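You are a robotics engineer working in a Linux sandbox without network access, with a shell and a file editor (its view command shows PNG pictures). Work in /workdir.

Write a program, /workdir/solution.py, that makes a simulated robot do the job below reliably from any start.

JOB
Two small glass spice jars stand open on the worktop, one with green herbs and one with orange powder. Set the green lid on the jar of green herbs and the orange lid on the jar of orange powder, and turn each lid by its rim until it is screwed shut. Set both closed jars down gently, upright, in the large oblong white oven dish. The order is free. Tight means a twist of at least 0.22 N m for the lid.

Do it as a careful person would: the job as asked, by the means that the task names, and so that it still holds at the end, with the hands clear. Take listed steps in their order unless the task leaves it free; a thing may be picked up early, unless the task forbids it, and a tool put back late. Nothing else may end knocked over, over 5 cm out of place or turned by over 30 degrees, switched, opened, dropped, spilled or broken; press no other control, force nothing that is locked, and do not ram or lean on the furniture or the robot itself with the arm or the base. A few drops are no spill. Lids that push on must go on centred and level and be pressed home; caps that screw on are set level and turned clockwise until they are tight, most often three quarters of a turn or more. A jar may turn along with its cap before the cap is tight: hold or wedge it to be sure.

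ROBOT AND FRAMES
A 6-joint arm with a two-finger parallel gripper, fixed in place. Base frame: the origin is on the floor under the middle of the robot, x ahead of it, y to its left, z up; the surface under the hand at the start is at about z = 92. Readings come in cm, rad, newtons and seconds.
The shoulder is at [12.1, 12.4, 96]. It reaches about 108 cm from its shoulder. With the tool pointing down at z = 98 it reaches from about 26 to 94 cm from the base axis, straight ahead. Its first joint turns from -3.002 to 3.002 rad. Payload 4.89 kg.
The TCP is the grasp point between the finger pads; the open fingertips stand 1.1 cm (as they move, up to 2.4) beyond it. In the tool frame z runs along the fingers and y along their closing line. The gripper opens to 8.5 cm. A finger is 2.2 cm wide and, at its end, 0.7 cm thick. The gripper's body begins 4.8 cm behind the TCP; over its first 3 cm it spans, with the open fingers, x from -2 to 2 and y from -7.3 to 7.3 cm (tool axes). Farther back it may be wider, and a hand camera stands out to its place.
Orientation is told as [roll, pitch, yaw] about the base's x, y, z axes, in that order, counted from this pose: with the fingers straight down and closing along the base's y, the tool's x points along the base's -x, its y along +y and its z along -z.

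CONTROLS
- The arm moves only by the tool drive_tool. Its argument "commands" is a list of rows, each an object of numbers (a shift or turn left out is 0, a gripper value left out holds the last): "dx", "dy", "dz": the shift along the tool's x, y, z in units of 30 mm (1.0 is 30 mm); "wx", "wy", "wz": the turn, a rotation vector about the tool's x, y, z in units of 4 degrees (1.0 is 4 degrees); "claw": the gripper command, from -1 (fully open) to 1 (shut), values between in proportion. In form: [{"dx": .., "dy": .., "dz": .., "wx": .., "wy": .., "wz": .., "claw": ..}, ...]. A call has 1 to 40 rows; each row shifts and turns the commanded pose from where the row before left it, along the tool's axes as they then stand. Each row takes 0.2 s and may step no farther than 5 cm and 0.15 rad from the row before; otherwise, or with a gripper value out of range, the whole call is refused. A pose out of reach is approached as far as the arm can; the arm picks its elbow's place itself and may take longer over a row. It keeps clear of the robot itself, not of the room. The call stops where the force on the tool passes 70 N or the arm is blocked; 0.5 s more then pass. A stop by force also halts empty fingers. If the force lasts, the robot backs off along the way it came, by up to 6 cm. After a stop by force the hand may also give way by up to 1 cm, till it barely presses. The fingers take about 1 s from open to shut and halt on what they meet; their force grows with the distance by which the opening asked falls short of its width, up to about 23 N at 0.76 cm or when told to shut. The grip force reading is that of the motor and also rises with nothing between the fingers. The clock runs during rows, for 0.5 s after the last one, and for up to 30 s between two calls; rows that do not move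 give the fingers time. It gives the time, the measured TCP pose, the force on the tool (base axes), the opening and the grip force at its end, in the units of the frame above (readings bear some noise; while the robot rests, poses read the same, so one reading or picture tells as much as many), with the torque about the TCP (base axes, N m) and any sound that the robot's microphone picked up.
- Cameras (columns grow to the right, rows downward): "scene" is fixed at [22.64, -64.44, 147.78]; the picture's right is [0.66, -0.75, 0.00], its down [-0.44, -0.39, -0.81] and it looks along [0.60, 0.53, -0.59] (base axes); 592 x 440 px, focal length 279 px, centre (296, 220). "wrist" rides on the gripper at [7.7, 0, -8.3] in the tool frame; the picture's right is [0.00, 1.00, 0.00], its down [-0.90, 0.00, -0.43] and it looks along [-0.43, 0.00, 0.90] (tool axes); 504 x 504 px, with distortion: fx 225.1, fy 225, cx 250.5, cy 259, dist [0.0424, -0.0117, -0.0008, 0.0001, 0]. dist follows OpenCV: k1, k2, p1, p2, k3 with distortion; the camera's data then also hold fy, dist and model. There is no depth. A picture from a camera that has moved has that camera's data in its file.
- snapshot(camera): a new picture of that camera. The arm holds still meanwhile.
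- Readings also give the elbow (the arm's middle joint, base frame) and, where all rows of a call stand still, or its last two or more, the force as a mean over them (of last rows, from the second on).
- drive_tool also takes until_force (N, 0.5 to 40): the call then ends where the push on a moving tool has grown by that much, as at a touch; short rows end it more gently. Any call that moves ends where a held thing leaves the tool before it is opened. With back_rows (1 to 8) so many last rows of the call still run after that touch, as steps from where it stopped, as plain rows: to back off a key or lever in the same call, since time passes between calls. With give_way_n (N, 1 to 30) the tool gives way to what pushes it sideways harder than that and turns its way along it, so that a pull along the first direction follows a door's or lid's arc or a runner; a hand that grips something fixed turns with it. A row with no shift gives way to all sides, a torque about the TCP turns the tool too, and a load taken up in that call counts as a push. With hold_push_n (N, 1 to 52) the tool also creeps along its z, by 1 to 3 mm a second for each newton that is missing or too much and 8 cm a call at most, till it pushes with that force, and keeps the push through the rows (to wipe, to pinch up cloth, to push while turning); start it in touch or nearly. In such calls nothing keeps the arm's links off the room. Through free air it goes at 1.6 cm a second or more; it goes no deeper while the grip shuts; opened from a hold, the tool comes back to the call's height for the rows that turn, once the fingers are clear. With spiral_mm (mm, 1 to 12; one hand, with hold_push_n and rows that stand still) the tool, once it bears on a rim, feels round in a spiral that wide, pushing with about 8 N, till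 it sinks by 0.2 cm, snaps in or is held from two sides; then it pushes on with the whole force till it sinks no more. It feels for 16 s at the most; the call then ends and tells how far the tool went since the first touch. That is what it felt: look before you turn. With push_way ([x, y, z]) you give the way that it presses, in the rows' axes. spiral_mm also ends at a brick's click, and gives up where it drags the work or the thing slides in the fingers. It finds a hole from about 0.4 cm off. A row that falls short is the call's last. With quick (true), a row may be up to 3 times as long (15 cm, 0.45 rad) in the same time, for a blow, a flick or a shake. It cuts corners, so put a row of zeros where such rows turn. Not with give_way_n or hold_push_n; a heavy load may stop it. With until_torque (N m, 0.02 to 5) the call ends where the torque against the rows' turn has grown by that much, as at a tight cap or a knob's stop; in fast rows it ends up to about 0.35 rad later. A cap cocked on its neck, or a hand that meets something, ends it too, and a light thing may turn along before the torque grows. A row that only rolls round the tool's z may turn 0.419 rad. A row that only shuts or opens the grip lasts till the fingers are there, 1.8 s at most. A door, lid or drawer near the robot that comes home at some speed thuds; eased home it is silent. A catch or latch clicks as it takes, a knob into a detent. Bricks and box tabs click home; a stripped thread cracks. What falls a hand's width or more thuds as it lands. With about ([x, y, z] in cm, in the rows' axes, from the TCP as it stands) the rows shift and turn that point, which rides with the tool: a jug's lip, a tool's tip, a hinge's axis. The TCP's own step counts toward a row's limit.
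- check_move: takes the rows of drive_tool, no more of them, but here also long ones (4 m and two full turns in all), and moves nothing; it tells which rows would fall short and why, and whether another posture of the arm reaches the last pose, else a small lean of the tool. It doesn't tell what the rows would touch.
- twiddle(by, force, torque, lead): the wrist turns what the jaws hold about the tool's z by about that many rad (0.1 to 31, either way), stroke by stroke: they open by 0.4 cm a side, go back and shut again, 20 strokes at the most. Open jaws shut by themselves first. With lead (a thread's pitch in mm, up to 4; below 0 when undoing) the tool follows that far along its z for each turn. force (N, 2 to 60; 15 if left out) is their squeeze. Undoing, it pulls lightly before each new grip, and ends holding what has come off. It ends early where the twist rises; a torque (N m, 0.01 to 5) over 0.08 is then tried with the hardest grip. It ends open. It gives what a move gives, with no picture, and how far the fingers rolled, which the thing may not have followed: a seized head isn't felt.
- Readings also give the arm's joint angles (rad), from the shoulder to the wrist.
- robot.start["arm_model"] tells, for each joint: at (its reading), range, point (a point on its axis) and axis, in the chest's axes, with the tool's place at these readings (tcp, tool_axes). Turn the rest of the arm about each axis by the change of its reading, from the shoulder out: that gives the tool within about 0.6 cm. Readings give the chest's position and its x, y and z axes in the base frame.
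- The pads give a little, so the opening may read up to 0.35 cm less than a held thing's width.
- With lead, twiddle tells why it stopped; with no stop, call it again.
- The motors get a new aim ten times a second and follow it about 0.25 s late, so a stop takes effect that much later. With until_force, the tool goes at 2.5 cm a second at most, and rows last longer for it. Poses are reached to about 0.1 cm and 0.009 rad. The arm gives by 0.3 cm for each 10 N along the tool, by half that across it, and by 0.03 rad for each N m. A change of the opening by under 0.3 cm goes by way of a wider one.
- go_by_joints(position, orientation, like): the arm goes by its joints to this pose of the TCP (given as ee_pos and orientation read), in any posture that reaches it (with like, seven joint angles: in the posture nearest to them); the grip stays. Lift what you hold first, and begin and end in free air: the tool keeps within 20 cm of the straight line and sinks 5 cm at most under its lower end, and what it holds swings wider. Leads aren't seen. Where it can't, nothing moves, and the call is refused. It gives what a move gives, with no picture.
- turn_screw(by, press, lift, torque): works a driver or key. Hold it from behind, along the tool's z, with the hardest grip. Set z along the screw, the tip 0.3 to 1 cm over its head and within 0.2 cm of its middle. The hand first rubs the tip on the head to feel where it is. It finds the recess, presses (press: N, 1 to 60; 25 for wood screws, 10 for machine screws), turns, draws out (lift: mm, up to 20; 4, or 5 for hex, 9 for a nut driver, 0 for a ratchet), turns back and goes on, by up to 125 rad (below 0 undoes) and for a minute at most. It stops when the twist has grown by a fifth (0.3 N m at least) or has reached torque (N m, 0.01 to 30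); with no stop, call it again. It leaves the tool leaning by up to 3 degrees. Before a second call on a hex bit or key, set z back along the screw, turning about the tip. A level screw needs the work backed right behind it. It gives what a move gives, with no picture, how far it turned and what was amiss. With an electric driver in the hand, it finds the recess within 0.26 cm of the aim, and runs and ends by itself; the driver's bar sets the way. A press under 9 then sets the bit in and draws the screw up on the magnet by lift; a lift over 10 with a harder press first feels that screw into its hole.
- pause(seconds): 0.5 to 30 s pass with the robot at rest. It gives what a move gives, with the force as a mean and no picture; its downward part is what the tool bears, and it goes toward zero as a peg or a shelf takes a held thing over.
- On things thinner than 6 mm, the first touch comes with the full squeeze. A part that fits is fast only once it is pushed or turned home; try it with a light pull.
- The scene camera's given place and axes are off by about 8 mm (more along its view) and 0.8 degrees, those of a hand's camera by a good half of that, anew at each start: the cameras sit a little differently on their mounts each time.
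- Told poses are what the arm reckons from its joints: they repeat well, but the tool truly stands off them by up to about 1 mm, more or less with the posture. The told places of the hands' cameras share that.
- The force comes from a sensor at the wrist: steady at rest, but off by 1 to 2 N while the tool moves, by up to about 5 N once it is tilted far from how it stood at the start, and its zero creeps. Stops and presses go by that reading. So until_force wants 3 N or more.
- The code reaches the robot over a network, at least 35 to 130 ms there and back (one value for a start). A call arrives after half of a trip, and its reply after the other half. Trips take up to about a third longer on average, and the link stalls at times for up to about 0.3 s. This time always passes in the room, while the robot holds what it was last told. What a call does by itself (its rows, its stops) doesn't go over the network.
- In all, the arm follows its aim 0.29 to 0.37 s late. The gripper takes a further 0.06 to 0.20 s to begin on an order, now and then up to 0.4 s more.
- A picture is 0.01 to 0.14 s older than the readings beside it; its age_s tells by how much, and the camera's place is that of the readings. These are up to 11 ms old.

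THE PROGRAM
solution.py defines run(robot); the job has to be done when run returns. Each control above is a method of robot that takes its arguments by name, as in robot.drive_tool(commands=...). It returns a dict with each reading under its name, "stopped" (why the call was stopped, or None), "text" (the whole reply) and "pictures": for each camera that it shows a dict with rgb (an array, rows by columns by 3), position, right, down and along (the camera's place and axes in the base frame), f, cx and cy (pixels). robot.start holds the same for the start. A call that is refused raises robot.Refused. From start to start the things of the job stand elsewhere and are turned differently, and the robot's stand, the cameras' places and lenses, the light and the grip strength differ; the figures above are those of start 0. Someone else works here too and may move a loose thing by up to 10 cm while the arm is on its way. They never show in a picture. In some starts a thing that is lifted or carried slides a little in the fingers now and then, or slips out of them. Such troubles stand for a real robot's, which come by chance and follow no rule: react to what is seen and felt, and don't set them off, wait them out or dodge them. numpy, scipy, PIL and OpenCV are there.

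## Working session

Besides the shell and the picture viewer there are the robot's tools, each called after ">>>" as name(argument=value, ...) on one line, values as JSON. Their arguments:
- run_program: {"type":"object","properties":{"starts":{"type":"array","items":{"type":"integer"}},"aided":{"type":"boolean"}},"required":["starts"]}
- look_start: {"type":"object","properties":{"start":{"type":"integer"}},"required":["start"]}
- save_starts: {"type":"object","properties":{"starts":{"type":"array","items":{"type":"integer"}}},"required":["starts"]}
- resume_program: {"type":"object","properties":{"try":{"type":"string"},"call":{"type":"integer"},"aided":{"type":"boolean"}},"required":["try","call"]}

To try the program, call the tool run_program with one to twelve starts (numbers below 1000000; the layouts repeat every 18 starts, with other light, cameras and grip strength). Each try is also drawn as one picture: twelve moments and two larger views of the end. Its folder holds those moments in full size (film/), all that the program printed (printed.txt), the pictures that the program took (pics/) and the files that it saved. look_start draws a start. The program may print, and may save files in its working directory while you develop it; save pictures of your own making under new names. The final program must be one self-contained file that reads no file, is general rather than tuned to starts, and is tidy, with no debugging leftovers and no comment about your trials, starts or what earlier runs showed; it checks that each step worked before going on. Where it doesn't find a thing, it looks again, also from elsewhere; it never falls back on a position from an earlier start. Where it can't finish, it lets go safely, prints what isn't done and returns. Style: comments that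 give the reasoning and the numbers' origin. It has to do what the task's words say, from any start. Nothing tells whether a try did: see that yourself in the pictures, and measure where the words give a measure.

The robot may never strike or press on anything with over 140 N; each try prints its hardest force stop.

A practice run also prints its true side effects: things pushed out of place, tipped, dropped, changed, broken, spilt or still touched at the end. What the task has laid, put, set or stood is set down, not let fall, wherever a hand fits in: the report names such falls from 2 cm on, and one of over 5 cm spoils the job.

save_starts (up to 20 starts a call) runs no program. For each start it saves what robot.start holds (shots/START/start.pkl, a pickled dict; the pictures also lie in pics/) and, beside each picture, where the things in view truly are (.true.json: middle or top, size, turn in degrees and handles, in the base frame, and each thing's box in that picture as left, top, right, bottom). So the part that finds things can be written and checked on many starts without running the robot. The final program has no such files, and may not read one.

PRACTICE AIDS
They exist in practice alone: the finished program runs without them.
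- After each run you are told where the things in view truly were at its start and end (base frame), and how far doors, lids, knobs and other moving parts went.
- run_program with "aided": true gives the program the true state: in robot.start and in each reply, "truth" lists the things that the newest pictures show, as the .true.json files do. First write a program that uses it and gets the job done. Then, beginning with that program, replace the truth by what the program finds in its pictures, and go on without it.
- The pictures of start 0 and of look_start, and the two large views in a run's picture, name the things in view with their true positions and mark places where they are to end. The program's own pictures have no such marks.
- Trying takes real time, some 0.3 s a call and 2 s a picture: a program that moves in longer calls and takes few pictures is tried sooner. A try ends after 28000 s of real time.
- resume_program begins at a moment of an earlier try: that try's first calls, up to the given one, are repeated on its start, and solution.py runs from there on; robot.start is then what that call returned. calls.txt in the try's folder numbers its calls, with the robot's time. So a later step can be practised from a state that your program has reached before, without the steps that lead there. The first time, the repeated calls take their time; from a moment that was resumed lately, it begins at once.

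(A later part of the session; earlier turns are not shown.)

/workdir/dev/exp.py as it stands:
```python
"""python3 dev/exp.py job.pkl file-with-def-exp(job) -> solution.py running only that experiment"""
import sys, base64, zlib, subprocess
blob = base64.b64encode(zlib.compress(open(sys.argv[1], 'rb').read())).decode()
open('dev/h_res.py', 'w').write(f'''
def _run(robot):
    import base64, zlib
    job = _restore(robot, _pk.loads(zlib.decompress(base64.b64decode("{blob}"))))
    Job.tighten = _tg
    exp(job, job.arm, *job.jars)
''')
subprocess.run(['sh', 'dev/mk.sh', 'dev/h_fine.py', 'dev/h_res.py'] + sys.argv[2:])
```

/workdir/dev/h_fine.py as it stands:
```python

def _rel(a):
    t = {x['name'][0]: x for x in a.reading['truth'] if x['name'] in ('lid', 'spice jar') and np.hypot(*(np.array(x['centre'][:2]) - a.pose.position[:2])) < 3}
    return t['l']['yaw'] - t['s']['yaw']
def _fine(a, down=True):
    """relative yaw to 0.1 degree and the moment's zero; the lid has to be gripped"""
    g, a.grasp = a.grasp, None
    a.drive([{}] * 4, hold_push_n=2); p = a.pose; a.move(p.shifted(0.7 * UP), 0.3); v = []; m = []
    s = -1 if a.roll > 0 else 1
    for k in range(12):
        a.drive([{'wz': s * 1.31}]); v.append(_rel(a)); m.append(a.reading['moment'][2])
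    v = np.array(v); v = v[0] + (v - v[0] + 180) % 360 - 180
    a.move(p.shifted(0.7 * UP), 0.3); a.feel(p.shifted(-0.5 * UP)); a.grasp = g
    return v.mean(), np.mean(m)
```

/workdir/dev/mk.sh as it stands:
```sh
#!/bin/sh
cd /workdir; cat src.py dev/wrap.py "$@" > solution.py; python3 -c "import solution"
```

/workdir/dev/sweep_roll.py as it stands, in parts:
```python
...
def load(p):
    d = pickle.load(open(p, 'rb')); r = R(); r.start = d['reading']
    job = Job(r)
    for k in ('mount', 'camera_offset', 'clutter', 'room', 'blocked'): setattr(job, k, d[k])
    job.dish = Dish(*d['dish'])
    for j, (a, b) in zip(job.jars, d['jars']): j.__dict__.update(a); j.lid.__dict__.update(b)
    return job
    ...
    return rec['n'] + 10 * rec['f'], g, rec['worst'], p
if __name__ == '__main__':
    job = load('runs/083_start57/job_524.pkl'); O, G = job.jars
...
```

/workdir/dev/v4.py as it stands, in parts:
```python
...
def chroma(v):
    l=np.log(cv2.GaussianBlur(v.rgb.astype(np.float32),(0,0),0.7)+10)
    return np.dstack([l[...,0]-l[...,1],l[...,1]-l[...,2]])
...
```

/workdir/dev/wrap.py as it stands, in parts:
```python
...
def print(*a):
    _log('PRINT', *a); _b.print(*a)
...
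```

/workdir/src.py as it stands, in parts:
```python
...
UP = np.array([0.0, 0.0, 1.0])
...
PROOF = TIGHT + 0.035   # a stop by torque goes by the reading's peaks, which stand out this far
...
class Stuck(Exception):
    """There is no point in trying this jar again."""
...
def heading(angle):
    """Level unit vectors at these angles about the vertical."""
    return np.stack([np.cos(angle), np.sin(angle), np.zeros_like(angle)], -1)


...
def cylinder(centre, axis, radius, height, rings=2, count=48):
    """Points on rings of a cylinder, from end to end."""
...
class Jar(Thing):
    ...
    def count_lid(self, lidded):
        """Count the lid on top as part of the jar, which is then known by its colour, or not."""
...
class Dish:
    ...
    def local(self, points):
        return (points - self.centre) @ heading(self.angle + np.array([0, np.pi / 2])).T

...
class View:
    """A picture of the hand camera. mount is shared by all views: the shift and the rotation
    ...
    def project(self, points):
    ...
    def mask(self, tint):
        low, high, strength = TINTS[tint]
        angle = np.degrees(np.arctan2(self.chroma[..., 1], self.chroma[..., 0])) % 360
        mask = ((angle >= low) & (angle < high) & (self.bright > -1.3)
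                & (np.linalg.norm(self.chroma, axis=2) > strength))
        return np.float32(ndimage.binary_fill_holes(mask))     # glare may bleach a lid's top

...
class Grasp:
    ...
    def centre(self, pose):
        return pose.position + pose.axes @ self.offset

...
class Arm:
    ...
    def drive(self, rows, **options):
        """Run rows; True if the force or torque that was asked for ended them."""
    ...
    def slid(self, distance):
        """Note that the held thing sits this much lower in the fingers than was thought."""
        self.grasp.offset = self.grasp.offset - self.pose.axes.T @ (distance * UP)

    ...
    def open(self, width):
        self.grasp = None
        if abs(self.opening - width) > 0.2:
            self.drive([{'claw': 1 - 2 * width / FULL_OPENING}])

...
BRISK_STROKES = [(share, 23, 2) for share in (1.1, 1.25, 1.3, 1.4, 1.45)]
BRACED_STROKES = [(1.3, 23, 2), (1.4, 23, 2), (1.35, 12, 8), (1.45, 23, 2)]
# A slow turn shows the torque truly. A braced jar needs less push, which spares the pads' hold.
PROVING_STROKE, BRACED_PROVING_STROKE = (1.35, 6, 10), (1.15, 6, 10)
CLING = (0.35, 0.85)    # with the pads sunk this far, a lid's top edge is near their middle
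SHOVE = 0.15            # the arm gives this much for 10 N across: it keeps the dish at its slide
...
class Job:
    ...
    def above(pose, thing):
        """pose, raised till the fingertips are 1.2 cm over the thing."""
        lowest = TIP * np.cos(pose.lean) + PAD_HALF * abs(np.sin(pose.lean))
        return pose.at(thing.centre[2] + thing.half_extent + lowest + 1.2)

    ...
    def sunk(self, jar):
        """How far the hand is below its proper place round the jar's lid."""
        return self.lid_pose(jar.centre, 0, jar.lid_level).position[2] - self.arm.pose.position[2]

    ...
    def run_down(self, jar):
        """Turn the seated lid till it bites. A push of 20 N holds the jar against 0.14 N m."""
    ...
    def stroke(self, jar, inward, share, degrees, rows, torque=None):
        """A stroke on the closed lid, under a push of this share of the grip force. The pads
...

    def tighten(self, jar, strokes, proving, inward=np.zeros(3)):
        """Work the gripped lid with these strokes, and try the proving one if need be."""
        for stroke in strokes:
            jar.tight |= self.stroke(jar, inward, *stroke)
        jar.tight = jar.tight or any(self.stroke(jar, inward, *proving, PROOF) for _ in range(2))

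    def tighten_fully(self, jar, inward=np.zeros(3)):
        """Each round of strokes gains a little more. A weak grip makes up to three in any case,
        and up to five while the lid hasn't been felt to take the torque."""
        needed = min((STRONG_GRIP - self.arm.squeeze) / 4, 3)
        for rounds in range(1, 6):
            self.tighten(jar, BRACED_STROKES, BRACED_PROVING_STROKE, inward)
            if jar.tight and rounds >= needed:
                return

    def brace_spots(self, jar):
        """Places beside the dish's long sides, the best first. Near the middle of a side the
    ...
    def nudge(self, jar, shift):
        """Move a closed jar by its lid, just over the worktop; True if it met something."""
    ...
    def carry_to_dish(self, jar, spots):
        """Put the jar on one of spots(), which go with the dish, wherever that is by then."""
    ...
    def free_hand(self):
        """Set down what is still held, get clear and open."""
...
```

```bash
cd /workdir && cat > dev/e10.py <<'EOF'

def exp(job, a, O, G):
    O.centre = np.array([74.86, -2.29, 97.2]); O.count_lid(True)
    a.drive([{}] * 2); ref = _rel(a)
    ang = lambda: (ref - _rel(a)) % 360
    job.run_down(O); print('down', ang())
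    def group(tag, inward, strokes):
        out = []
        for s in strokes:
            O.shoved = 0; c = O.centre
            ok = job.stroke(O, inward, *s)
            out.append(f"{ang():.0f}/{a.twist:.2f}/{a.reading['ft_force'][2]:.0f}/s{job.sunk(O):.1f}" + ('!' if ok else ''))
        print(tag, strokes[0], ' '.join(out), 'at', O.centre[:2].round(1))
    Z = np.zeros(3)
    group('free', Z, [(0.95, 23, 2)] * 3)
    group('free', Z, [(1.1, 23, 2)] * 3)
    group('free', Z, BRISK_STROKES[1:])
    job.free_hand()
    job.carry_to_dish(O, lambda: job.brace_spots(O))
    inward = -np.sign(job.dish.local(O.centre)[1]) * heading(job.dish.angle + np.pi / 2)
    job.nudge(O, 3 * inward)
    for share in (0.9, 1.0, 1.1):
        group('braced', inward, [(share, 23, 2)] * 3)
        group('braced', inward, [(share, 6, 10, PROOF)] * 2)
    group('braced', inward, BRACED_STROKES)
    group('braced', inward, BRACED_STROKES)
    job.free_hand()
EOF
python3 dev/exp.py runs/087_start306/job_22.pkl dev/e10.py
```

```text
(no output)
```

>>> resume_program(try="087_start306", call=64, aided=true)

```text
start 306: the program ran to its end; ended at 458 s after 198 calls; force stops 0; side effects: none; picture: runs/089_start306/film.png
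truly, at the start (base frame, cm): spice jar middle [81.4, -14.1, 97.0], turned -74.0 degrees; spice jar middle [75.0, -2.4, 97.0], turned -159.0 degrees; oven dish middle [64.3, -43.6, 95.0], turned 147.0 degrees
truly, at the end (base frame, cm): spice jar middle [81.4, -14.1, 97.0], turned -74.0 degrees; spice jar middle [70.5, -35.9, 97.0], turned 141.0 degrees; oven dish middle [61.7, -46.0, 95.0], turned 150.0 degrees; lid middle [70.5, -35.9, 101.5], turned -96.0 degrees; sweet pepper tuna can lid middle [92.4, -60.7, 100.2], turned -51.0 degrees; ring-pull sweet pepper tuna can middle [92.4, -60.7, 98.4], turned -51.0 degrees; ring-pull hot pepper tuna can middle [92.4, -60.7, 94.1], turned -47.0 degrees; lid middle [91.9, -9.9, 92.9], turned -45.0 degrees; measuring jug middle [105.5, -33.2, 98.3], turned -51.0 degrees; unsalted corn tuna can lid middle [98.8, -64.9, 95.9], turned -49.0 degrees; ring-pull unsalted corn tuna can middle [98.8, -64.9, 94.1], turned -49.0 degrees; grey bowl middle [108.4, -54.7, 94.8], turned -45.0 degrees
truly, parts that move: cutlery drawer slides from 0 (shut) to 400 (open) mm: 0 at the start, 0 to 0 on the way, 0 at the end
down 250.0
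free (0.95, 23, 2) 254/0.13/16/s0.3 253/0.14/14/s0.3 253/0.06/15/s0.5 at [75.  -2.3]
free (1.1, 23, 2) 254/0.07/14/s0.5 254/0.16/20/s0.3 255/0.12/18/s0.5 at [75.2 -2.3]
free (1.25, 23, 2) 256/0.12/17/s0.9 256/0.13/19/s0.5 257/0.16/23/s0.9 257/0.15/24/s1.0 at [75.2 -2.4]
braced (0.9, 23, 2) 257/0.09/16/s-0.0 257/0.13/17/s-0.0 257/0.08/17/s-0.0 at [ 71.  -32.8]
braced (0.9, 6, 10, 0.255) 256/0.11/16/s0.0 256/0.15/18/s0.0 at [ 70.6 -33.4]
braced (1.0, 23, 2) 257/0.10/18/s0.1 257/0.18/21/s0.2 256/0.17/21/s0.2 at [ 70.5 -33.7]
braced (1.0, 6, 10, 0.255) 257/0.13/20/s0.3 257/-0.02/0/s0.3! at [ 70.2 -34.3]
braced (1.1, 23, 2) 257/0.13/19/s1.1 256/0.20/21/s-0.0 257/0.15/21/s0.1 at [ 70.1 -34.6]
braced (1.1, 6, 10, 0.255) 257/-0.01/1/s0.1! 257/0.01/1/s0.2! at [ 70.1 -35.1]
braced (1.3, 23, 2) 257/0.18/22/s0.7 256/0.16/23/s0.5 257/0.18/22/s1.5 258/0.03/19/s1.1 at [ 70.2 -35.6]
braced (1.3, 23, 2) 258/0.17/23/s0.7 258/0.17/24/s0.6 258/0.15/24/s1.4 259/0.11/18/s1.2 at [ 70.2 -36. ]
```

```bash
cd /workdir && grep -l "NOT DONE" runs/0[6-8]*_start*/printed.txt; for d in runs/066_* runs/071_* runs/087_*; do g=$(grep -m1 "hold_pu=20.00 t" $d/log.txt 2>/dev/null | sed 's/.* op [0-9.]* \([0-9.]*\) j6.*/\1/'); echo -n "$(basename $d | sed 's/.*start//'):$g "; done; echo; grep -n "snapshot" runs/088_start410/calls.txt | awk '{print $1,$2}' | sed 's/:.* / /' | tr '\n' ';' | cut -c1-900
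```

```text
runs/071_start200/printed.txt
runs/071_start207/printed.txt
runs/079_start207/printed.txt
runs/083_start108/printed.txt
runs/083_start57/printed.txt
runs/085_start108/printed.txt
runs/087_start306/printed.txt
runs/088_start410/printed.txt
100: 101: 102: 103: 104: 105: 106: 107: 108: 109: 200: 201: 202: 203: 204: 205: 206: 207: 208: 209: 210: 211: 300:36.2 301:27.4 302:28.7 303:40.4 304:37.2 305:38.8 306:20.4 307:22.1 308:41.1 309:43.9 310:29.4 311:23.0 
3 4.3;5 6.4;7 8.6;9 12.0;11 14.6;13 17.4;15 19.6;18 30.7;20 35.1;22 39.5;25 46.9;28 49.6;30 54.0;32 58.5;35 69.3;38 72.1;40 76.5;42 80.9;45 91.8;69 131.6;71 132.8;74 138.9;92 168.8;111 192.5;130 215.0;229 345.5;258 388.1;260 392.5;262 396.9;264 400.0;266 405.3;268 409.7;272 414.6;296 455.1;305 470.8;308 476.8;325 498.6;397 622.2;400 624.9;417 650.2;427 669.8;663 1093.0;665 1097.4;667 1101.9;670 1105.0;673 1107.8;676 1110.7;678 1115.1;680 1119.5;699 1156.6;711 1181.7;714 1187.8;732 1217.5;802 1340.3;805 1343.2;822 1367.3;832 1386.2;1056 1790.3;1058 1794.7;1060 1799.1;1063 1802.2;1066 1805.0;1083 1827.8;1094 1849.5;1096 1854.0;1098 1858.4;
```

```bash
cd /workdir && python3 - <<'EOF'
s = open('src.py').read()
old = s[s.index("    def tighten(self, jar, strokes, proving"):s.index("    def tighten_fully")]
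new = '''    def tighten(self, jar, strokes, share, inward=np.zeros(3)):
        """Work the gripped lid with these strokes. If need be, slow turns then try the torque,
        under a push of this share of the grip force. Pads that slide pass on a fifth less than
        pads that hold, so the push is eased whenever they have slid."""
        for stroke in strokes:
            jar.tight |= self.stroke(jar, inward, *stroke)
        for _ in range(3):
            if not jar.tight:
                jar.tight = self.stroke(jar, inward, share, 6, 10, PROOF)
                share -= 0.08 * (self.sunk(jar) > 0.7)

'''
s = s.replace(old, new)
s = s.replace("""# A slow turn shows the torque truly. A braced jar needs less push, which spares the pads' hold.
PROVING_STROKE, BRACED_PROVING_STROKE = (1.35, 6, 10), (1.15, 6, 10)
""", """# A slow turn shows the torque truly. A braced jar needs less push, which spares the pads' hold.
PROVING_SHARE, BRACED_PROVING_SHARE = 1.35, 1.15
""")
s = s.replace("BRACED_PROVING_STROKE", "BRACED_PROVING_SHARE").replace("PROVING_STROKE", "PROVING_SHARE")
open('src.py', 'w').write(s)
EOF
cat > dev/h_first.py <<'EOF'

_tf = Job.tighten_fully
def _tf2(self, jar, *a):
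    _tf(self, jar, *a); print('shoved', round(jar.shoved, 2)); self.free_hand(); raise Stuck('experiment over')
Job.tighten_fully = _tf2
_at = Job.attend
def _at2(self, jar):
    _at(self, jar); raise Stuck('over')
Job.attend = _at2
EOF
sh dev/mk.sh dev/h_first.py; diff dev/src_v8.py src.py; python3 - <<'EOF'
from PIL import Image
import glob
fs = sorted(glob.glob('/workdir/runs/088_start410/pics/*wrist.png'))
print([f.split('/')[-1][:4] for f in fs[18:28]])
ims = [Image.open(f) for f in fs[19:25]]
o = Image.new('RGB', (504*3, 504*2))
for i, im in enumerate(ims): o.paste(im, (504*(i%3), 504*(i//3)))
o.save('/workdir/dev/o.png')
EOF
```

```text
750c750
< PROVING_STROKE, BRACED_PROVING_STROKE = (1.35, 6, 10), (1.15, 6, 10)
---
> PROVING_SHARE, BRACED_PROVING_SHARE = 1.35, 1.15
1326,1327c1326,1329
<     def tighten(self, jar, strokes, proving, inward=np.zeros(3)):
<         """Work the gripped lid with these strokes, and try the proving one if need be."""
---
>     def tighten(self, jar, strokes, share, inward=np.zeros(3)):
>         """Work the gripped lid with these strokes. If need be, slow turns then try the torque,
>         under a push of this share of the grip force. Pads that slide pass on a fifth less than
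>         pads that hold, so the push is eased whenever they have slid."""
1330c1332,1335
<         jar.tight = jar.tight or any(self.stroke(jar, inward, *proving, PROOF) for _ in range(2))
---
>         for _ in range(3):
>             if not jar.tight:
>                 jar.tight = self.stroke(jar, inward, share, 6, 10, PROOF)
>                 share -= 0.08 * (self.sunk(jar) > 0.7)
1337c1342
<             self.tighten(jar, BRACED_STROKES, BRACED_PROVING_STROKE, inward)
---
>             self.tighten(jar, BRACED_STROKES, BRACED_PROVING_SHARE, inward)
1462c1467
<             self.tighten(jar, BRISK_STROKES, PROVING_STROKE)
---
>             self.tighten(jar, BRISK_STROKES, PROVING_SHARE)
['051_', '055_', '085_', '087_', '091_', '1120', '1122', '1124', '1127', '112_']
```

View /workdir/dev/o.png

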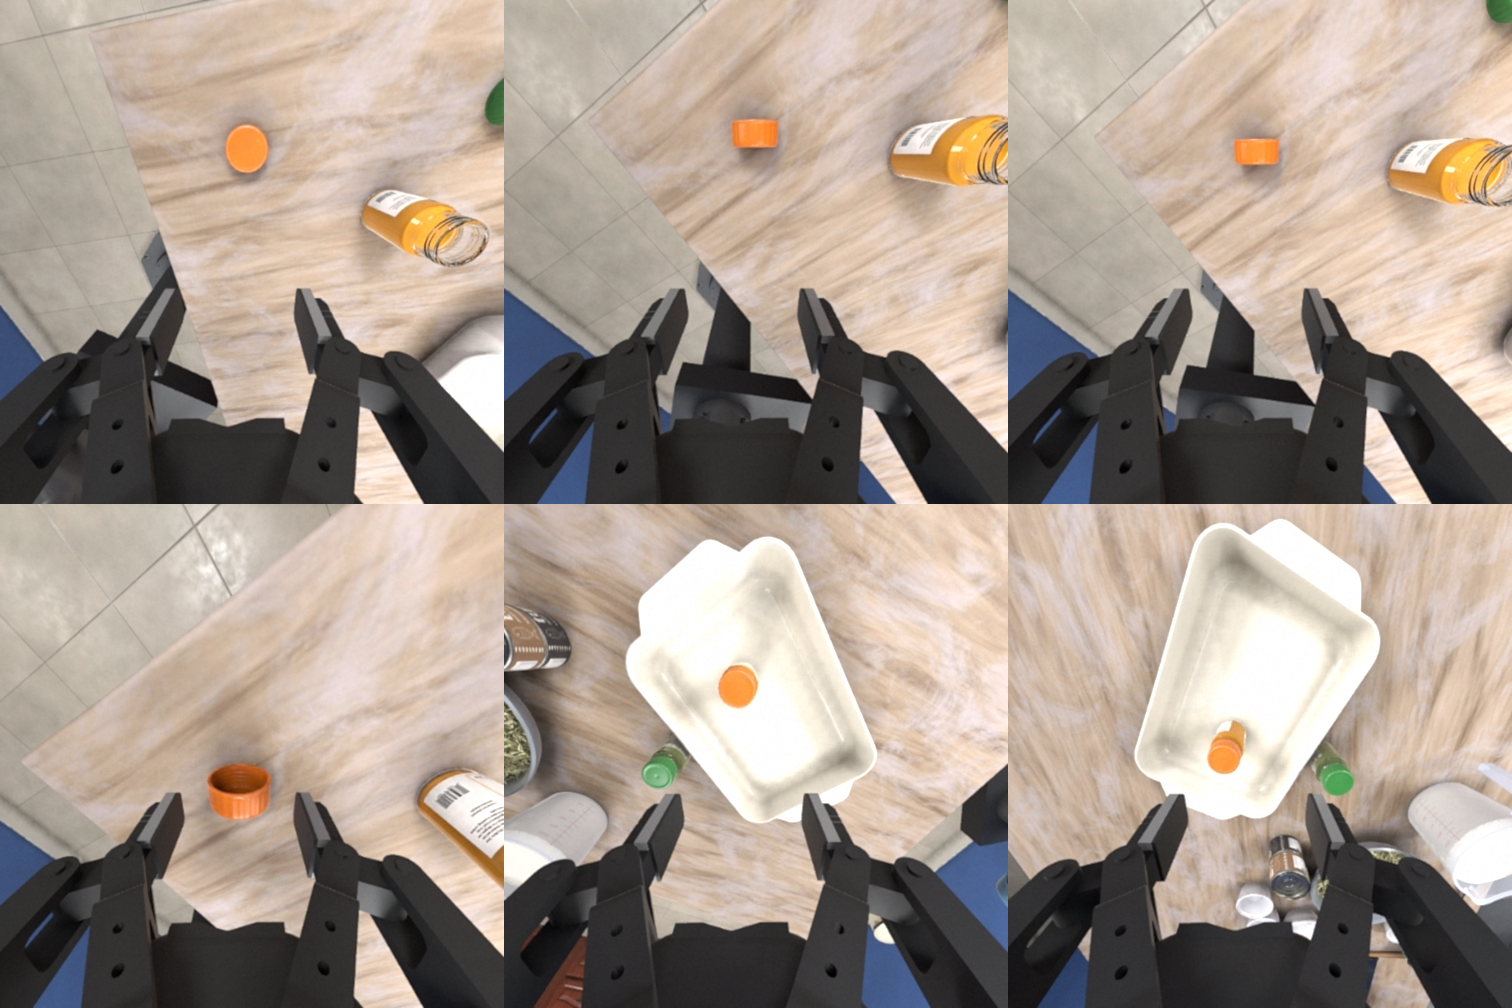

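```bash
cd /workdir && python3 - <<'EOF'
from PIL import Image, ImageDraw
import glob, json
fs = sorted(glob.glob('/workdir/runs/088_start410/pics/*wrist.png'), key=lambda f: int(f.split('/')[-1].split('_')[0]))
print([f.split('/')[-1].split('_')[0] for f in fs])
sel = fs[11:35]
o = Image.new('RGB', (300*6, 300*4))
for i, f in enumerate(sel):
    im = Image.open(f).resize((300, 300)); ImageDraw.Draw(im).text((5, 5), f.split('/')[-1][:4], fill=(255, 0, 0))
    o.paste(im, (300*(i%6), 300*(i//6)))
    j = json.load(open(f.replace('.png', '.json'))); print(f.split('/')[-1][:4], j['position'], j['along'])
o.save('/workdir/dev/o.png')
EOF
```

```text
['000', '003', '006', '008', '011', '013', '016', '018', '022', '025', '027', '031', '034', '037', '039', '043', '046', '049', '051', '055', '085', '087', '091', '112', '133', '154', '262', '293', '295', '298', '300', '302', '304', '308', '334', '344', '347', '365', '441', '444', '462', '472', '718', '720', '722', '725', '728', '731', '733', '735', '755', '767', '770', '789', '861', '864', '881', '891', '1120', '1122', '1124', '1127', '1130', '1148', '1159', '1161', '1163']
031_ [68.37, 6.52, 115.55] [-0.3542, -0.2484, -0.9017]
034_ [73.32, 12.09, 126.22] [-0.2629, -0.3444, -0.9012]
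037_ [60.97, 6.82, 126.19] [0.4346, -0.049, -0.8993]
039_ [71.77, -1.14, 126.17] [-0.1755, 0.3971, -0.9008]
043_ [68.15, 6.44, 115.44] [-0.3478, -0.2508, -0.9034]
046_ [73.28, 12.18, 126.25] [-0.2609, -0.3448, -0.9017]
049_ [60.97, 6.92, 126.28] [0.4312, -0.0496, -0.9009]
051_ [71.76, -1.0, 126.26] [-0.1748, 0.3945, -0.9021]
055_ [68.27, 6.5, 115.53] [-0.3451, -0.2509, -0.9044]
085_ [68.99, 6.54, 115.45] [-0.4183, -0.0965, -0.9032]
087_ [70.3, 6.61, 115.42] [-0.4193, -0.0959, -0.9028]
091_ [77.83, 7.64, 105.63] [-0.4227, -0.0891, -0.9019]
112_ [72.73, -8.41, 115.45] [-0.2797, 0.3298, -0.9017]
133_ [72.61, -8.35, 115.46] [-0.2784, 0.3274, -0.903]
154_ [72.65, -8.3, 115.47] [-0.2753, 0.3279, -0.9037]
262_ [72.61, -8.27, 115.41] [-0.2732, 0.3283, -0.9042]
293_ [74.83, -4.37, 126.24] [-0.1568, 0.4024, -0.902]
295_ [64.44, 3.98, 126.23] [0.4251, -0.0674, -0.9027]
298_ [76.91, 8.74, 126.26] [-0.274, -0.3306, -0.9031]
300_ [78.09, -3.67, 126.24] [-0.3235, -0.2801, -0.9038]
302_ [64.91, -6.46, 126.2] [0.4065, -0.1423, -0.9026]
304_ [73.8, -16.35, 126.22] [-0.0894, 0.4207, -0.9028]
308_ [71.65, 3.38, 115.41] [-0.3333, 0.2738, -0.9021]
334_ [69.41, 6.36, 115.41] [-0.3467, 0.2631, -0.9003]
```

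View /workdir/dev/o.png

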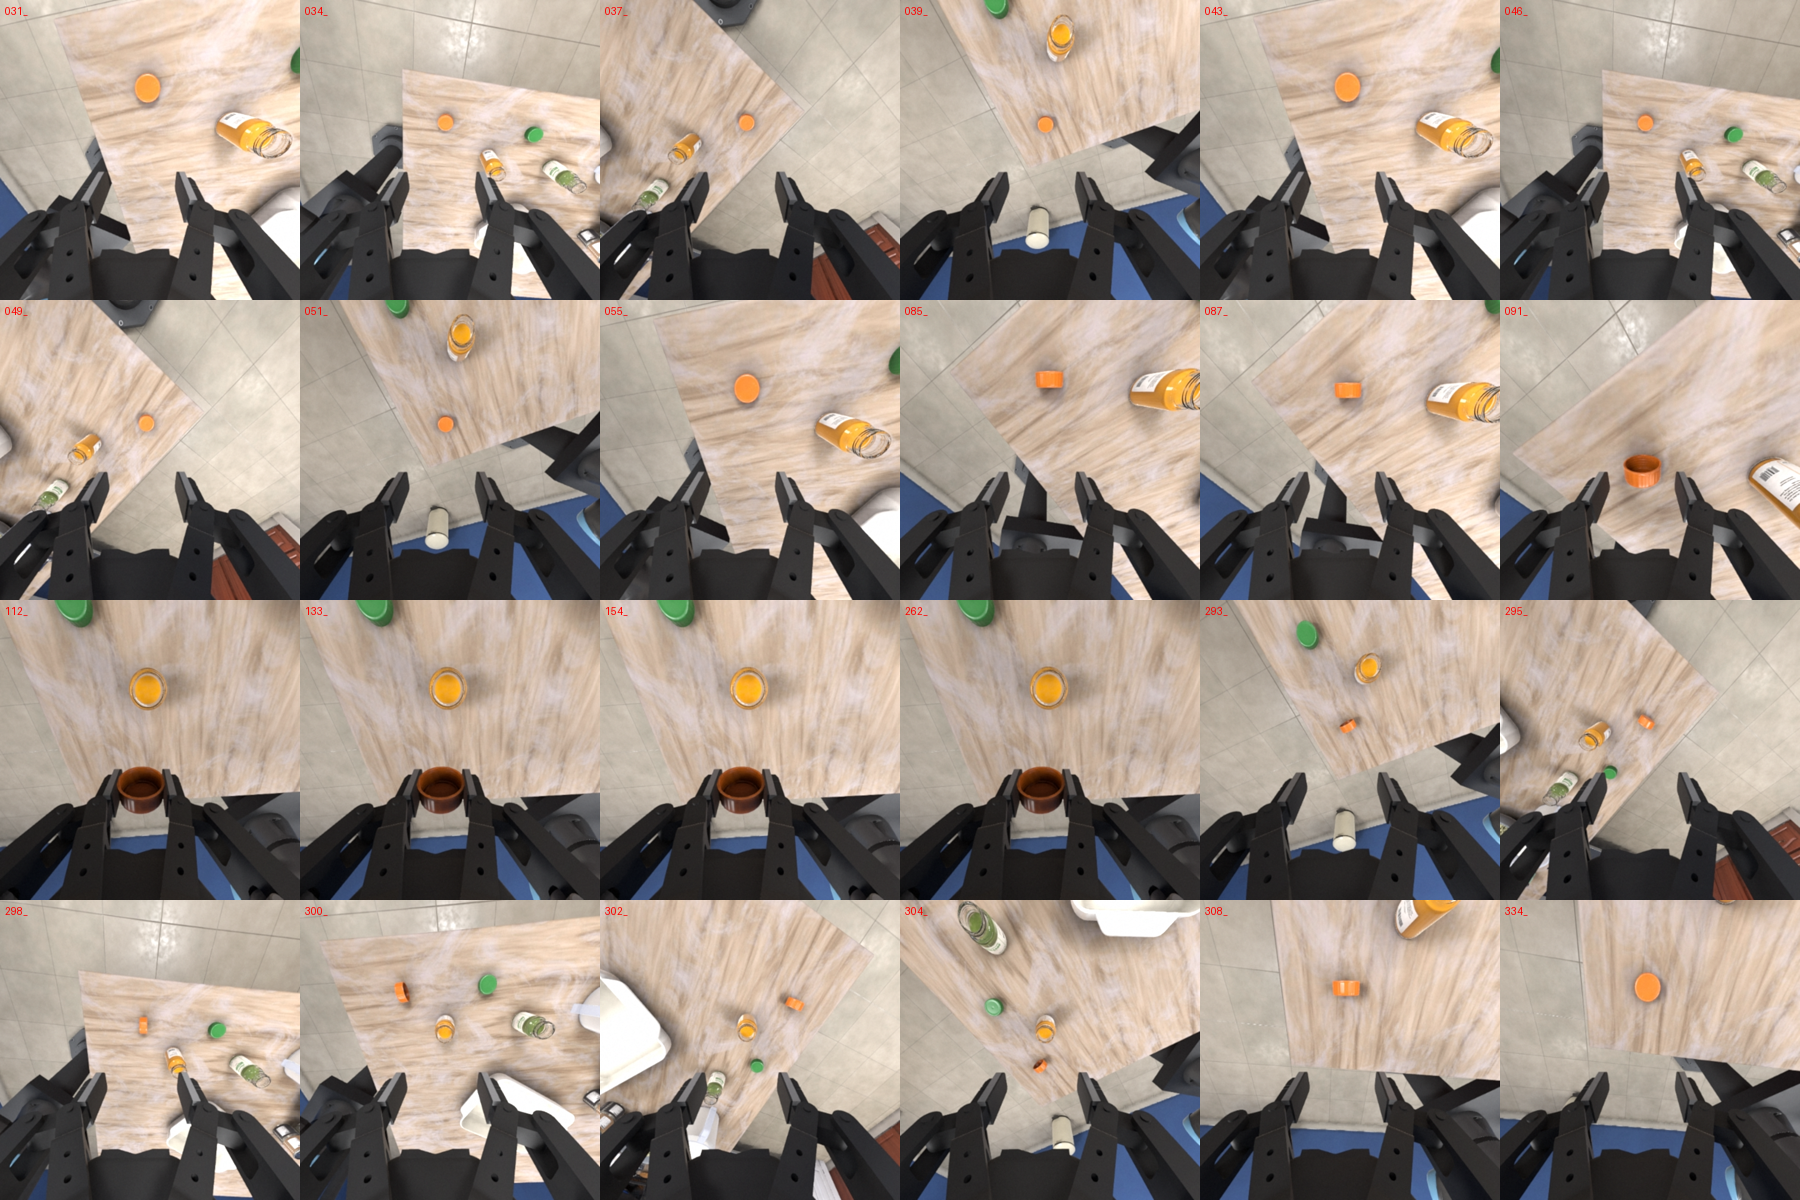

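```bash
cd /workdir && cat > dev/tint2.py <<'EOF'
import sys, json, pickle, numpy as np
sys.path.insert(0, '/workdir')
from PIL import Image
import src
from src import *
np.set_printoptions(precision=2, suppress=True, linewidth=200)
def load(f):
    j = json.load(open(f.replace('.png', '.json'))); j['rgb'] = np.array(Image.open(f).convert('RGB')); return j
def show(tag, v, rgb, px):
    x, y = px; c = v.chroma[y-5:y+6, x-5:x+6].reshape(-1, 2)
    a = np.degrees(np.arctan2(c[:, 1], c[:, 0]))
    print(tag, 'rgb', rgb[y-5:y+6, x-5:x+6].reshape(-1, 3).mean(0), 'ang', np.percentile(a, [5, 50, 95]), 'str', np.median(np.linalg.norm(c, axis=1)).round(2), 'bright', v.bright[y, x].round(2), 'mask', v.mask('orange lid')[y-5:y+6, x-5:x+6].mean().round(2), 'table', np.median(rgb[150:280, 200:330].reshape(-1, 3), 0))
if __name__ == '__main__':
  for n, px in (('031', (247, 148)), ('043', (247, 147)), ('055', (247, 148)), ('034', (244, 206)), ('037', (247, 206)), ('039', (245, 210)), ('334', (247, 147)), ('112', (247, 148))):
    p = load(f'runs/088_start410/pics/{n}_wrist.png'); v = View(p, np.zeros(6)); show(n, v, p['rgb'], px)
  s = pickle.load(open('runs/087_start307/snap_18.pkl', 'rb')); p = s['pictures']['wrist']; v = View(p, np.zeros(6)); show('307', v, np.array(p['rgb']), (247, 150))
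  Image.fromarray(np.array(p['rgb'])).save('dev/o.png')
EOF
python3 dev/tint2.py; ls dev/*.py | tr '\n' ' '; ls shots | tr '\n' ' '
```

```text
031 rgb [254.6  167.78  70.7 ] ang [65.34 67.09 68.57] str 0.77 bright -0.33 mask 0.0 table [238. 210. 188.]
043 rgb [254.64 159.87  66.9 ] ang [62.83 64.17 65.76] str 0.79 bright -0.3 mask 0.0 table [226. 199. 178.]
055 rgb [254.65 152.24  63.15] ang [60.43 61.34 62.81] str 0.81 bright -0.3 mask 1.0 table [215. 189. 169.]
034 rgb [254.45 172.79  79.93] ang [64.08 65.14 66.05] str 0.69 bright -0.25 mask 0.0 table [232. 205. 184.]
037 rgb [254.4  161.28  74.58] ang [60.39 61.47 63.13] str 0.71 bright -0.25 mask 1.0 table [213. 192. 174.]
039 rgb [254.55 159.75  66.18] ang [63.5  64.28 65.83] str 0.8 bright -0.29 mask 1.0 table [215. 191. 172.]
334 rgb [254.61 153.12  64.62] ang [60.16 60.8  61.47] str 0.81 bright -0.26 mask 1.0 table [202. 180. 162.]
112 rgb [239.04 163.55  35.5 ] ang [76.21 78.57 80.11] str 1.29 bright -0.31 mask 0.0 table [194. 171. 154.]
307 rgb [254.81 162.01  71.18] ang [61.53 62.66 63.75] str 0.75 bright -0.22 mask 1.0 table [196. 171. 149.]
dev/base.py dev/clut.py dev/clut2.py dev/cross.py dev/data.py dev/e1.py dev/e10.py dev/e2.py dev/e3.py dev/e3h.py dev/e4.py dev/e5.py dev/e6.py dev/e7.py dev/e8.py dev/e9.py dev/exp.py dev/final_v8.py dev/h_cal.py dev/h_dish.py dev/h_drop.py dev/h_fine.py dev/h_first.py dev/h_move.py dev/h_res.py dev/h_slide.py dev/h_weigh.py dev/lg.py dev/mont.py dev/moved.py dev/moved2.py dev/ov.py dev/p.py dev/pk2m.py dev/res.py dev/seat2.py dev/seat3.py dev/seatstat.py dev/slides.py dev/src_v1.py dev/src_v2.py dev/src_v3.py dev/src_v4.py dev/src_v5.py dev/src_v6.py dev/src_v7.py dev/src_v8.py dev/sstat.py dev/stick.py dev/stick2.py dev/strokes.py dev/sweep_roll.py dev/t1.py dev/t2.py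 dev/t3.py dev/t4.py dev/t5.py dev/tint2.py dev/v0.py dev/v1.py dev/v2.py dev/v3.py dev/v4.py dev/v5.py dev/v6.py dev/v7.py dev/v8.py dev/wrap.py dev/x1.py dev/x10.py dev/x11.py dev/x2.py dev/x3.py dev/x4.py dev/x5.py dev/x6.py dev/x7.py dev/x8.py dev/x9.py 0 1 10 11 12 13 14 15 16 17 2 3 4 5 6 7 8 9 
```

View /workdir/dev/o.png

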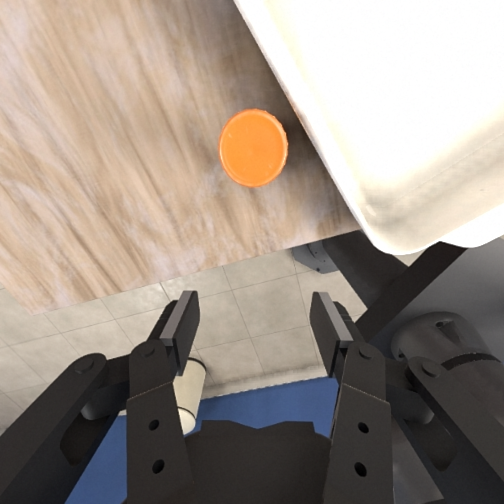

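```bash
cd /workdir && cat dev/data.py | head -30; ls shots/0 shots/0/pics; python3 -c "
import json,glob
for f in glob.glob('shots/14/pics/*scene.true.json')+glob.glob('shots/14/*scene.true.json'):
    j=json.load(open(f)); j=j if isinstance(j,list) else j.get('things',j)
    for t in j:
        if t['name'] in('lid','spice jar'): print(t)
"; nproc
```

```text
from v0 import *
import glob,os,json
def truth_of(views):
    T={}
    for v in views:
        for t in v.truth or []:
            T[(t['name'],round(t['centre'][0]/2),round(t['centre'][1]/2))]=t
    lids=sorted([t for k,t in T.items() if k[0]=='lid'],key=lambda t:t['centre'][1])
    jars=sorted([t for k,t in T.items() if k[0]=='spice jar'],key=lambda t:t['centre'][1])
    dish=[t for k,t in T.items() if k[0]=='oven dish'][0]
    return dict(glid=np.array(lids[0]['centre']),olid=np.array(lids[-1]['centre']),gjar=np.array(jars[0]['centre']),ojar=np.array(jars[-1]['centre']),dish=dish)
def surveys():
    for run in sorted(glob.glob('runs/01[12]_start*')):
        run=run[5:]; f=f'dev/mount{run[-2:]}.pkl'
        mount=pickle.load(open(f,'rb')) if os.path.exists(f) else np.zeros(6)
        V=[load(run,f'v{i}',mount) for i in range(8)]
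        if not os.path.exists(f): calibrate(V,mount); pickle.dump(mount,open(f,'wb'))
        yield run[-2:],V,truth_of(V)
shots/0:
pics
start.pkl

shots/0/pics:
000_scene.json
000_scene.png
000_scene.true.json
000_wrist.json
000_wrist.png
000_wrist.true.json
{'name': 'spice jar', 'centre': [85.0, -22.3, 97.0], 'size': [4.3, 4.3, 10.0], 'yaw': -150.0, 'tilt': 0, 'foot_top_z': [92.0, 102.0], 'box': [211, 233, 229, 266]}
{'name': 'spice jar', 'centre': [72.1, -8.5, 97.0], 'size': [4.3, 4.3, 10.0], 'yaw': 64.0, 'tilt': 0, 'foot_top_z': [92.0, 102.0], 'box': [254, 277, 272, 310]}
{'name': 'lid', 'centre': [68.6, 6.4, 92.9], 'size': [3.9, 3.9, 1.8], 'yaw': -45.0, 'tilt': 0, 'foot_top_z': [92.0, 93.8], 'box': [266, 345, 282, 362]}
{'name': 'lid', 'centre': [84.9, -9.9, 92.9], 'size': [3.9, 3.9, 1.8], 'yaw': -45.0, 'tilt': 0, 'foot_top_z': [92.0, 93.8], 'box': [209, 289, 224, 304]}
2
```

```bash
cd /workdir && cat > dev/tint3.py <<'EOF'
from tint2 import *
import glob
out = {'lid': [], 'powder': [], 'glid': [], 'herbs': []}
for d in sorted(glob.glob('runs/08[78]_start*') + glob.glob('runs/071_start*') + glob.glob('runs/066_start*')):
    s = int(d.split('start')[1])
    T = json.load(open(f'shots/{s % 18}/pics/000_scene.true.json')); T = T if isinstance(T, list) else T['things']
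    lids = sorted([t['centre'] for t in T if t['name'] == 'lid'], key=lambda c: c[1]); jars = sorted([t['centre'] for t in T if t['name'] == 'spice jar'], key=lambda c: c[1])
    fs = sorted(glob.glob(d + '/pics/*wrist.png'), key=lambda f: int(f.split('/')[-1].split('_')[0]))[1:15]
    if len(lids) < 2 or len(jars) < 2: continue
    for f in fs:
        p = load(f); v = View(p, np.zeros(6)); red = cv2.GaussianBlur(np.float32(p['rgb'][..., 0]), (0, 0), 0.7)
        ang = np.degrees(np.arctan2(v.chroma[..., 1], v.chroma[..., 0])) % 360; st = np.linalg.norm(v.chroma, axis=2)
        for keys, rng in ((('lid', 'powder'), (15, 100)), (('glid', 'herbs'), (95, 190))):
          m = (ang > rng[0]) & (ang < rng[1]) & (st > 0.3) & (v.bright > -1.3)
          i = -1 if keys[0] == 'lid' else 0
          R = []
          for pts in (cylinder(np.array(lids[i]), UP, 2.3, 1.8), cylinder(np.array(jars[i]) - 1.0 * UP, UP, 2.3, 8)):
            e = np.zeros(m.shape, np.uint8); cv2.fillConvexPoly(e, cv2.convexHull(np.int32(v.project(pts))), 1); R.append(e > 0)
          if (R[0] & R[1]).any(): continue
          for key, e in zip(keys, R):
            e = ndimage.binary_erosion(e & m)
            if e.sum() > 30: out[key].append((s, f, np.c_[ang[e], st[e], red[e], v.chroma[e], p['rgb'][..., 1][e]]))
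pickle.dump(out, open('dev/tints.pkl', 'wb'))
EOF
cd /workdir && time python3 dev/tint3.py && python3 - <<'EOF'
import pickle, numpy as np
np.set_printoptions(precision=2, suppress=True, linewidth=200)
o = pickle.load(open('dev/tints.pkl', 'rb')); q = [0.5, 5, 50, 95, 99.5]
for k in o:
    A = np.concatenate([x[2][::max(1, len(x[2]) // 200)] for x in o[k]])
    print(k, len(o[k]), 'green clipped', (A[:, 5] > 250).mean().round(3))
    for lo, hi in ((0, 235), (235, 245), (245, 251), (251, 256)):
        B = A[(A[:, 2] >= lo) & (A[:, 2] < hi)]
        if len(B): print('  red', lo, hi, len(B), 'ang', np.percentile(B[:, 0], q), 'G/B', np.percentile(B[:, 4], q))
for k in ('lid', 'powder', 'glid', 'herbs'):
    r = sorted((np.median(x[2][:, 0]).round(0), x[0], np.mean(x[2][:, 2] > 251).round(1)) for x in o[k]); print(k, [tuple(map(float, y)) for y in r[:6] + r[-8:]])
EOF
```

```text
lid 124 green clipped 0.0
  red 0 235 20760 ang [32.6  39.29 48.8  56.69 58.98] G/B [0.19 0.29 0.52 0.77 0.86]
  red 235 245 2222 ang [37.21 43.31 51.76 58.43 60.1 ] G/B [0.2  0.32 0.52 0.73 0.81]
  red 245 251 1403 ang [39.34 43.78 51.69 58.37 60.73] G/B [0.23 0.31 0.46 0.71 0.77]
  red 251 256 4754 ang [43.67 49.69 57.43 65.39 69.19] G/B [0.27 0.34 0.61 0.76 0.82]
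powder 165 green clipped 0.0
  red 0 235 33926 ang [47.85 56.97 68.66 78.41 80.78] G/B [0.29 0.37 0.67 1.31 1.69]
  red 235 245 1712 ang [41.91 66.83 74.02 80.17 82.03] G/B [0.27 0.43 0.79 1.46 1.8 ]
  red 245 251 865 ang [62.42 68.23 75.86 81.04 86.06] G/B [0.33 0.46 0.77 1.39 1.72]
  red 251 256 1584 ang [65.08 71.95 79.51 84.94 87.41] G/B [0.41 0.58 1.1  1.55 2.  ]
glid 131 green clipped 0.0
  red 0 235 27948 ang [135.11 139.92 147.83 157.83 163.59] G/B [0.09 0.14 0.38 0.51 0.54]
herbs 114 green clipped 0.0
  red 0 235 19965 ang [105.64 109.02 115.94 124.01 130.55] G/B [0.26 0.29 0.35 0.46 0.53]
lid [(41.0, 104.0, 0.0), (42.0, 200.0, 0.0), (42.0, 201.0, 0.0), (42.0, 201.0, 0.0), (43.0, 109.0, 0.0), (43.0, 109.0, 0.0), (60.0, 307.0, 0.7), (60.0, 416.0, 0.8), (61.0, 410.0, 0.8), (61.0, 410.0, 0.8), (62.0, 307.0, 0.8), (63.0, 410.0, 0.8), (64.0, 410.0, 0.9), (67.0, 410.0, 1.0)]
powder [(55.0, 104.0, 0.0), (55.0, 201.0, 0.0), (56.0, 109.0, 0.0), (56.0, 200.0, 0.0), (56.0, 206.0, 0.0), (56.0, 302.0, 0.0), (78.0, 308.0, 0.0), (78.0, 309.0, 0.0), (78.0, 415.0, 0.0), (78.0, 415.0, 0.0), (78.0, 415.0, 0.1), (78.0, 416.0, 0.0), (83.0, 307.0, 0.6), (83.0, 307.0, 0.6)]
glid [(141.0, 415.0, 0.0), (142.0, 309.0, 0.0), (143.0, 104.0, 0.0), (143.0, 109.0, 0.0), (143.0, 200.0, 0.0), (143.0, 308.0, 0.0), (156.0, 417.0, 0.0), (157.0, 104.0, 0.0), (158.0, 104.0, 0.0), (158.0, 200.0, 0.0), (159.0, 200.0, 0.0), (159.0, 410.0, 0.0), (160.0, 308.0, 0.0), (160.0, 308.0, 0.0)]
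herbs [(107.0, 200.0, 0.0), (107.0, 410.0, 0.0), (108.0, 302.0, 0.0), (108.0, 307.0, 0.0), (109.0, 104.0, 0.0), (110.0, 109.0, 0.0), (121.0, 109.0, 0.0), (121.0, 201.0, 0.0), (121.0, 410.0, 0.0), (121.0, 410.0, 0.0), (121.0, 417.0, 0.0), (122.0, 104.0, 0.0), (122.0, 302.0, 0.0), (150.0, 410.0, 0.0)]
real	0m7.962s
user	0m7.739s
sys	0m0.104s
```

```bash
cd /workdir && cat > dev/tint4.py <<'EOF'
from tint2 import *
import glob
rows = []
for d in sorted(glob.glob('runs/08[78]_start*') + glob.glob('runs/071_start*') + glob.glob('runs/066_start*')):
    s = int(d.split('start')[1])
    for f in glob.glob(d + '/pics/*wrist.png'):
        j = json.load(open(f.replace('.png', '.json')))
        if abs(j['position'][2] - 115.45) > 0.3: continue
        p = load(f); rgb = p['rgb'].astype(float); c = rgb[140:157, 240:256].reshape(-1, 3).mean(0)
        if not (c[0] > 1.2 * c[1] and c[1] > 1.5 * c[2]): continue
        v = View(p, np.zeros(6)); ch = v.chroma[140:157, 240:256].reshape(-1, 2).mean(0)
        rows.append((s, np.degrees(np.arctan2(ch[1], ch[0])), *ch, *c))
R = np.array(rows); np.save('dev/above.npy', R)
for s in np.unique(R[:, 0]):
    r = R[R[:, 0] == s]; r = r[np.argsort(r[:, 1])]
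    print(int(s), ' '.join(f"{x[1]:.0f}{'*' if x[4] > 251 else ''}/{x[3]:.1f}" for x in r[np.unique(np.linspace(0, len(r) - 1, 7).astype(int))]))
EOF
time python3 dev/tint4.py; python3 - <<'EOF'
import pickle, numpy as np
np.set_printoptions(precision=1, suppress=True, linewidth=200)
o = pickle.load(open('/workdir/dev/tints.pkl', 'rb')); q = [0.5, 2, 5, 50, 95, 98, 99.5]
for k in ('lid', 'powder'):
    A = np.concatenate([x[2][::max(1, len(x[2]) // 400)] for x in o[k]]); A = A[A[:, 2] > 251]
    print(k, 'G', np.percentile(A[:, 5], q))
    for lo in range(130, 230, 15):
        B = A[(A[:, 5] >= lo) & (A[:, 5] < lo + 15)]
        if len(B) > 10: print('   G', lo, len(B), np.percentile(B[:, 0], q))
EOF
```

```text
100 51/0.6 52/0.6 55/0.7 55/0.7 78/1.2
101 53/0.7 57/0.6 58/0.7 58/0.7 80/1.3
102 54/0.7 54/0.7 78/1.3
103 58/0.6 58/0.7 78/1.1
104 53/0.7 54/0.7 55/0.7 55/0.7 56/0.7 78/1.3
105 55/0.7 56/0.7 78/1.3
106 57/0.7 57/0.7 78/1.3
107 55/0.7 56/0.7 78/1.3
108 49/0.6 52/0.6 54/0.7 55/0.7 56/0.7 78/1.2
109 55/0.7 57/0.8 79/1.3
200 52/0.7 55/0.7 55/0.7 56/0.7 79/1.4
201 52/0.7 55/0.7 55/0.7 56/0.7 78/1.3
202 56/0.7 58/0.7 78/1.3
203 56/0.7 57/0.8 78/1.3
204 58*/0.8 58/0.7 79/1.3
205 55/0.7 55/0.7 78/1.3
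206 53/0.7 56/0.7 56/0.7 57/0.7 58*/0.6 78*/1.1
207 52/0.7 54/0.7 56/0.7 57/0.7 79/1.3
208 57/0.7 58/0.8 79/1.3
209 55/0.7 56/0.7 78/1.3
210 48/0.5 49/0.5 51*/0.4 56/0.3 58/0.8 59*/0.8 79/1.2
211 52/0.7 53/0.6 56/0.7 58/0.7 79/1.3
301 52/0.6 53/0.6 58/0.6 58/0.8 78/1.1
302 52/0.7 56/0.7 56/0.7 56/0.7 78/1.3
303 56/0.7 58/0.7 79/1.2 79/1.3
304 57/0.7 57/0.7 78/1.3
305 57/0.7 58/0.7 79/1.3
306 56/0.7 56/0.8 57/0.8 58/0.7 79/1.3
307 55/0.8 58*/0.7 59*/0.7 61*/0.7 63*/0.7 64*/0.7 84*/1.3
308 57/0.7 57/0.7 79/1.3 79/1.3
309 56/0.7 57/0.7 79/1.4
311 55/0.8 56/0.7 56/0.7 57/0.7 79/1.4
408 47/0.4 48/0.4 50/0.5 55/0.7 57/0.7 79/1.3
409 51/0.6 52/0.6 56/0.8 57/0.7 79/1.4
410 52/0.3 56/0.7 61*/0.7 62*/0.7 67*/0.7 78/1.3 79*/1.3
411 54/0.7 56/0.7 78/1.3
412 58/0.8 58/0.7 79/1.3
413 53/0.7 54/0.6 56/0.7 58/0.8 78/1.3
414 56/0.7 57/0.7 79/1.4
415 56/0.8 57/0.7 58/0.7 58/0.8 79/1.3 80/1.3
416 56/0.7 57*/0.7 79/1.3
417 52/0.7 53/0.6 55/0.7 56/0.7 78/1.3
418 49/0.5 51/0.6 54/0.7 55/0.7 55/0.7 78/1.3
419 55/0.7 57/0.7 57/0.8 79/1.4
lid G [134. 136. 138. 158. 180. 186. 191.]
   G 130 1957 [50.  50.8 51.6 57.5 61.1 61.9 63. ]
   G 145 3027 [43.  45.6 47.8 57.1 63.6 64.1 64.7]
   G 160 2900 [43.2 48.7 50.6 59.6 67.9 69.1 70.1]
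   G 175 1007 [46.2 48.3 50.2 58.6 66.5 68.2 69.2]
   G 190 78 [46.1 47.7 51.7 59.3 62.1 63.7 64.7]
powder G [167.  169.  172.  188.  209.8 217.  227.7]
   G 160 300 [74.7 77.3 77.6 79.3 81.2 82.1 82.9]
   G 175 1419 [64.8 69.1 71.7 79.3 82.8 83.5 84.1]
   G 190 1069 [68.1 71.  73.3 81.3 85.1 85.5 85.8]
   G 205 234 [68.8 71.9 74.3 82.3 86.4 86.8 87.3]
   G 220 37 [78.2 78.3 78.4 86.  89.4 90.4 91.9]
real	0m10.303s
user	0m8.868s
sys	0m0.200s
```

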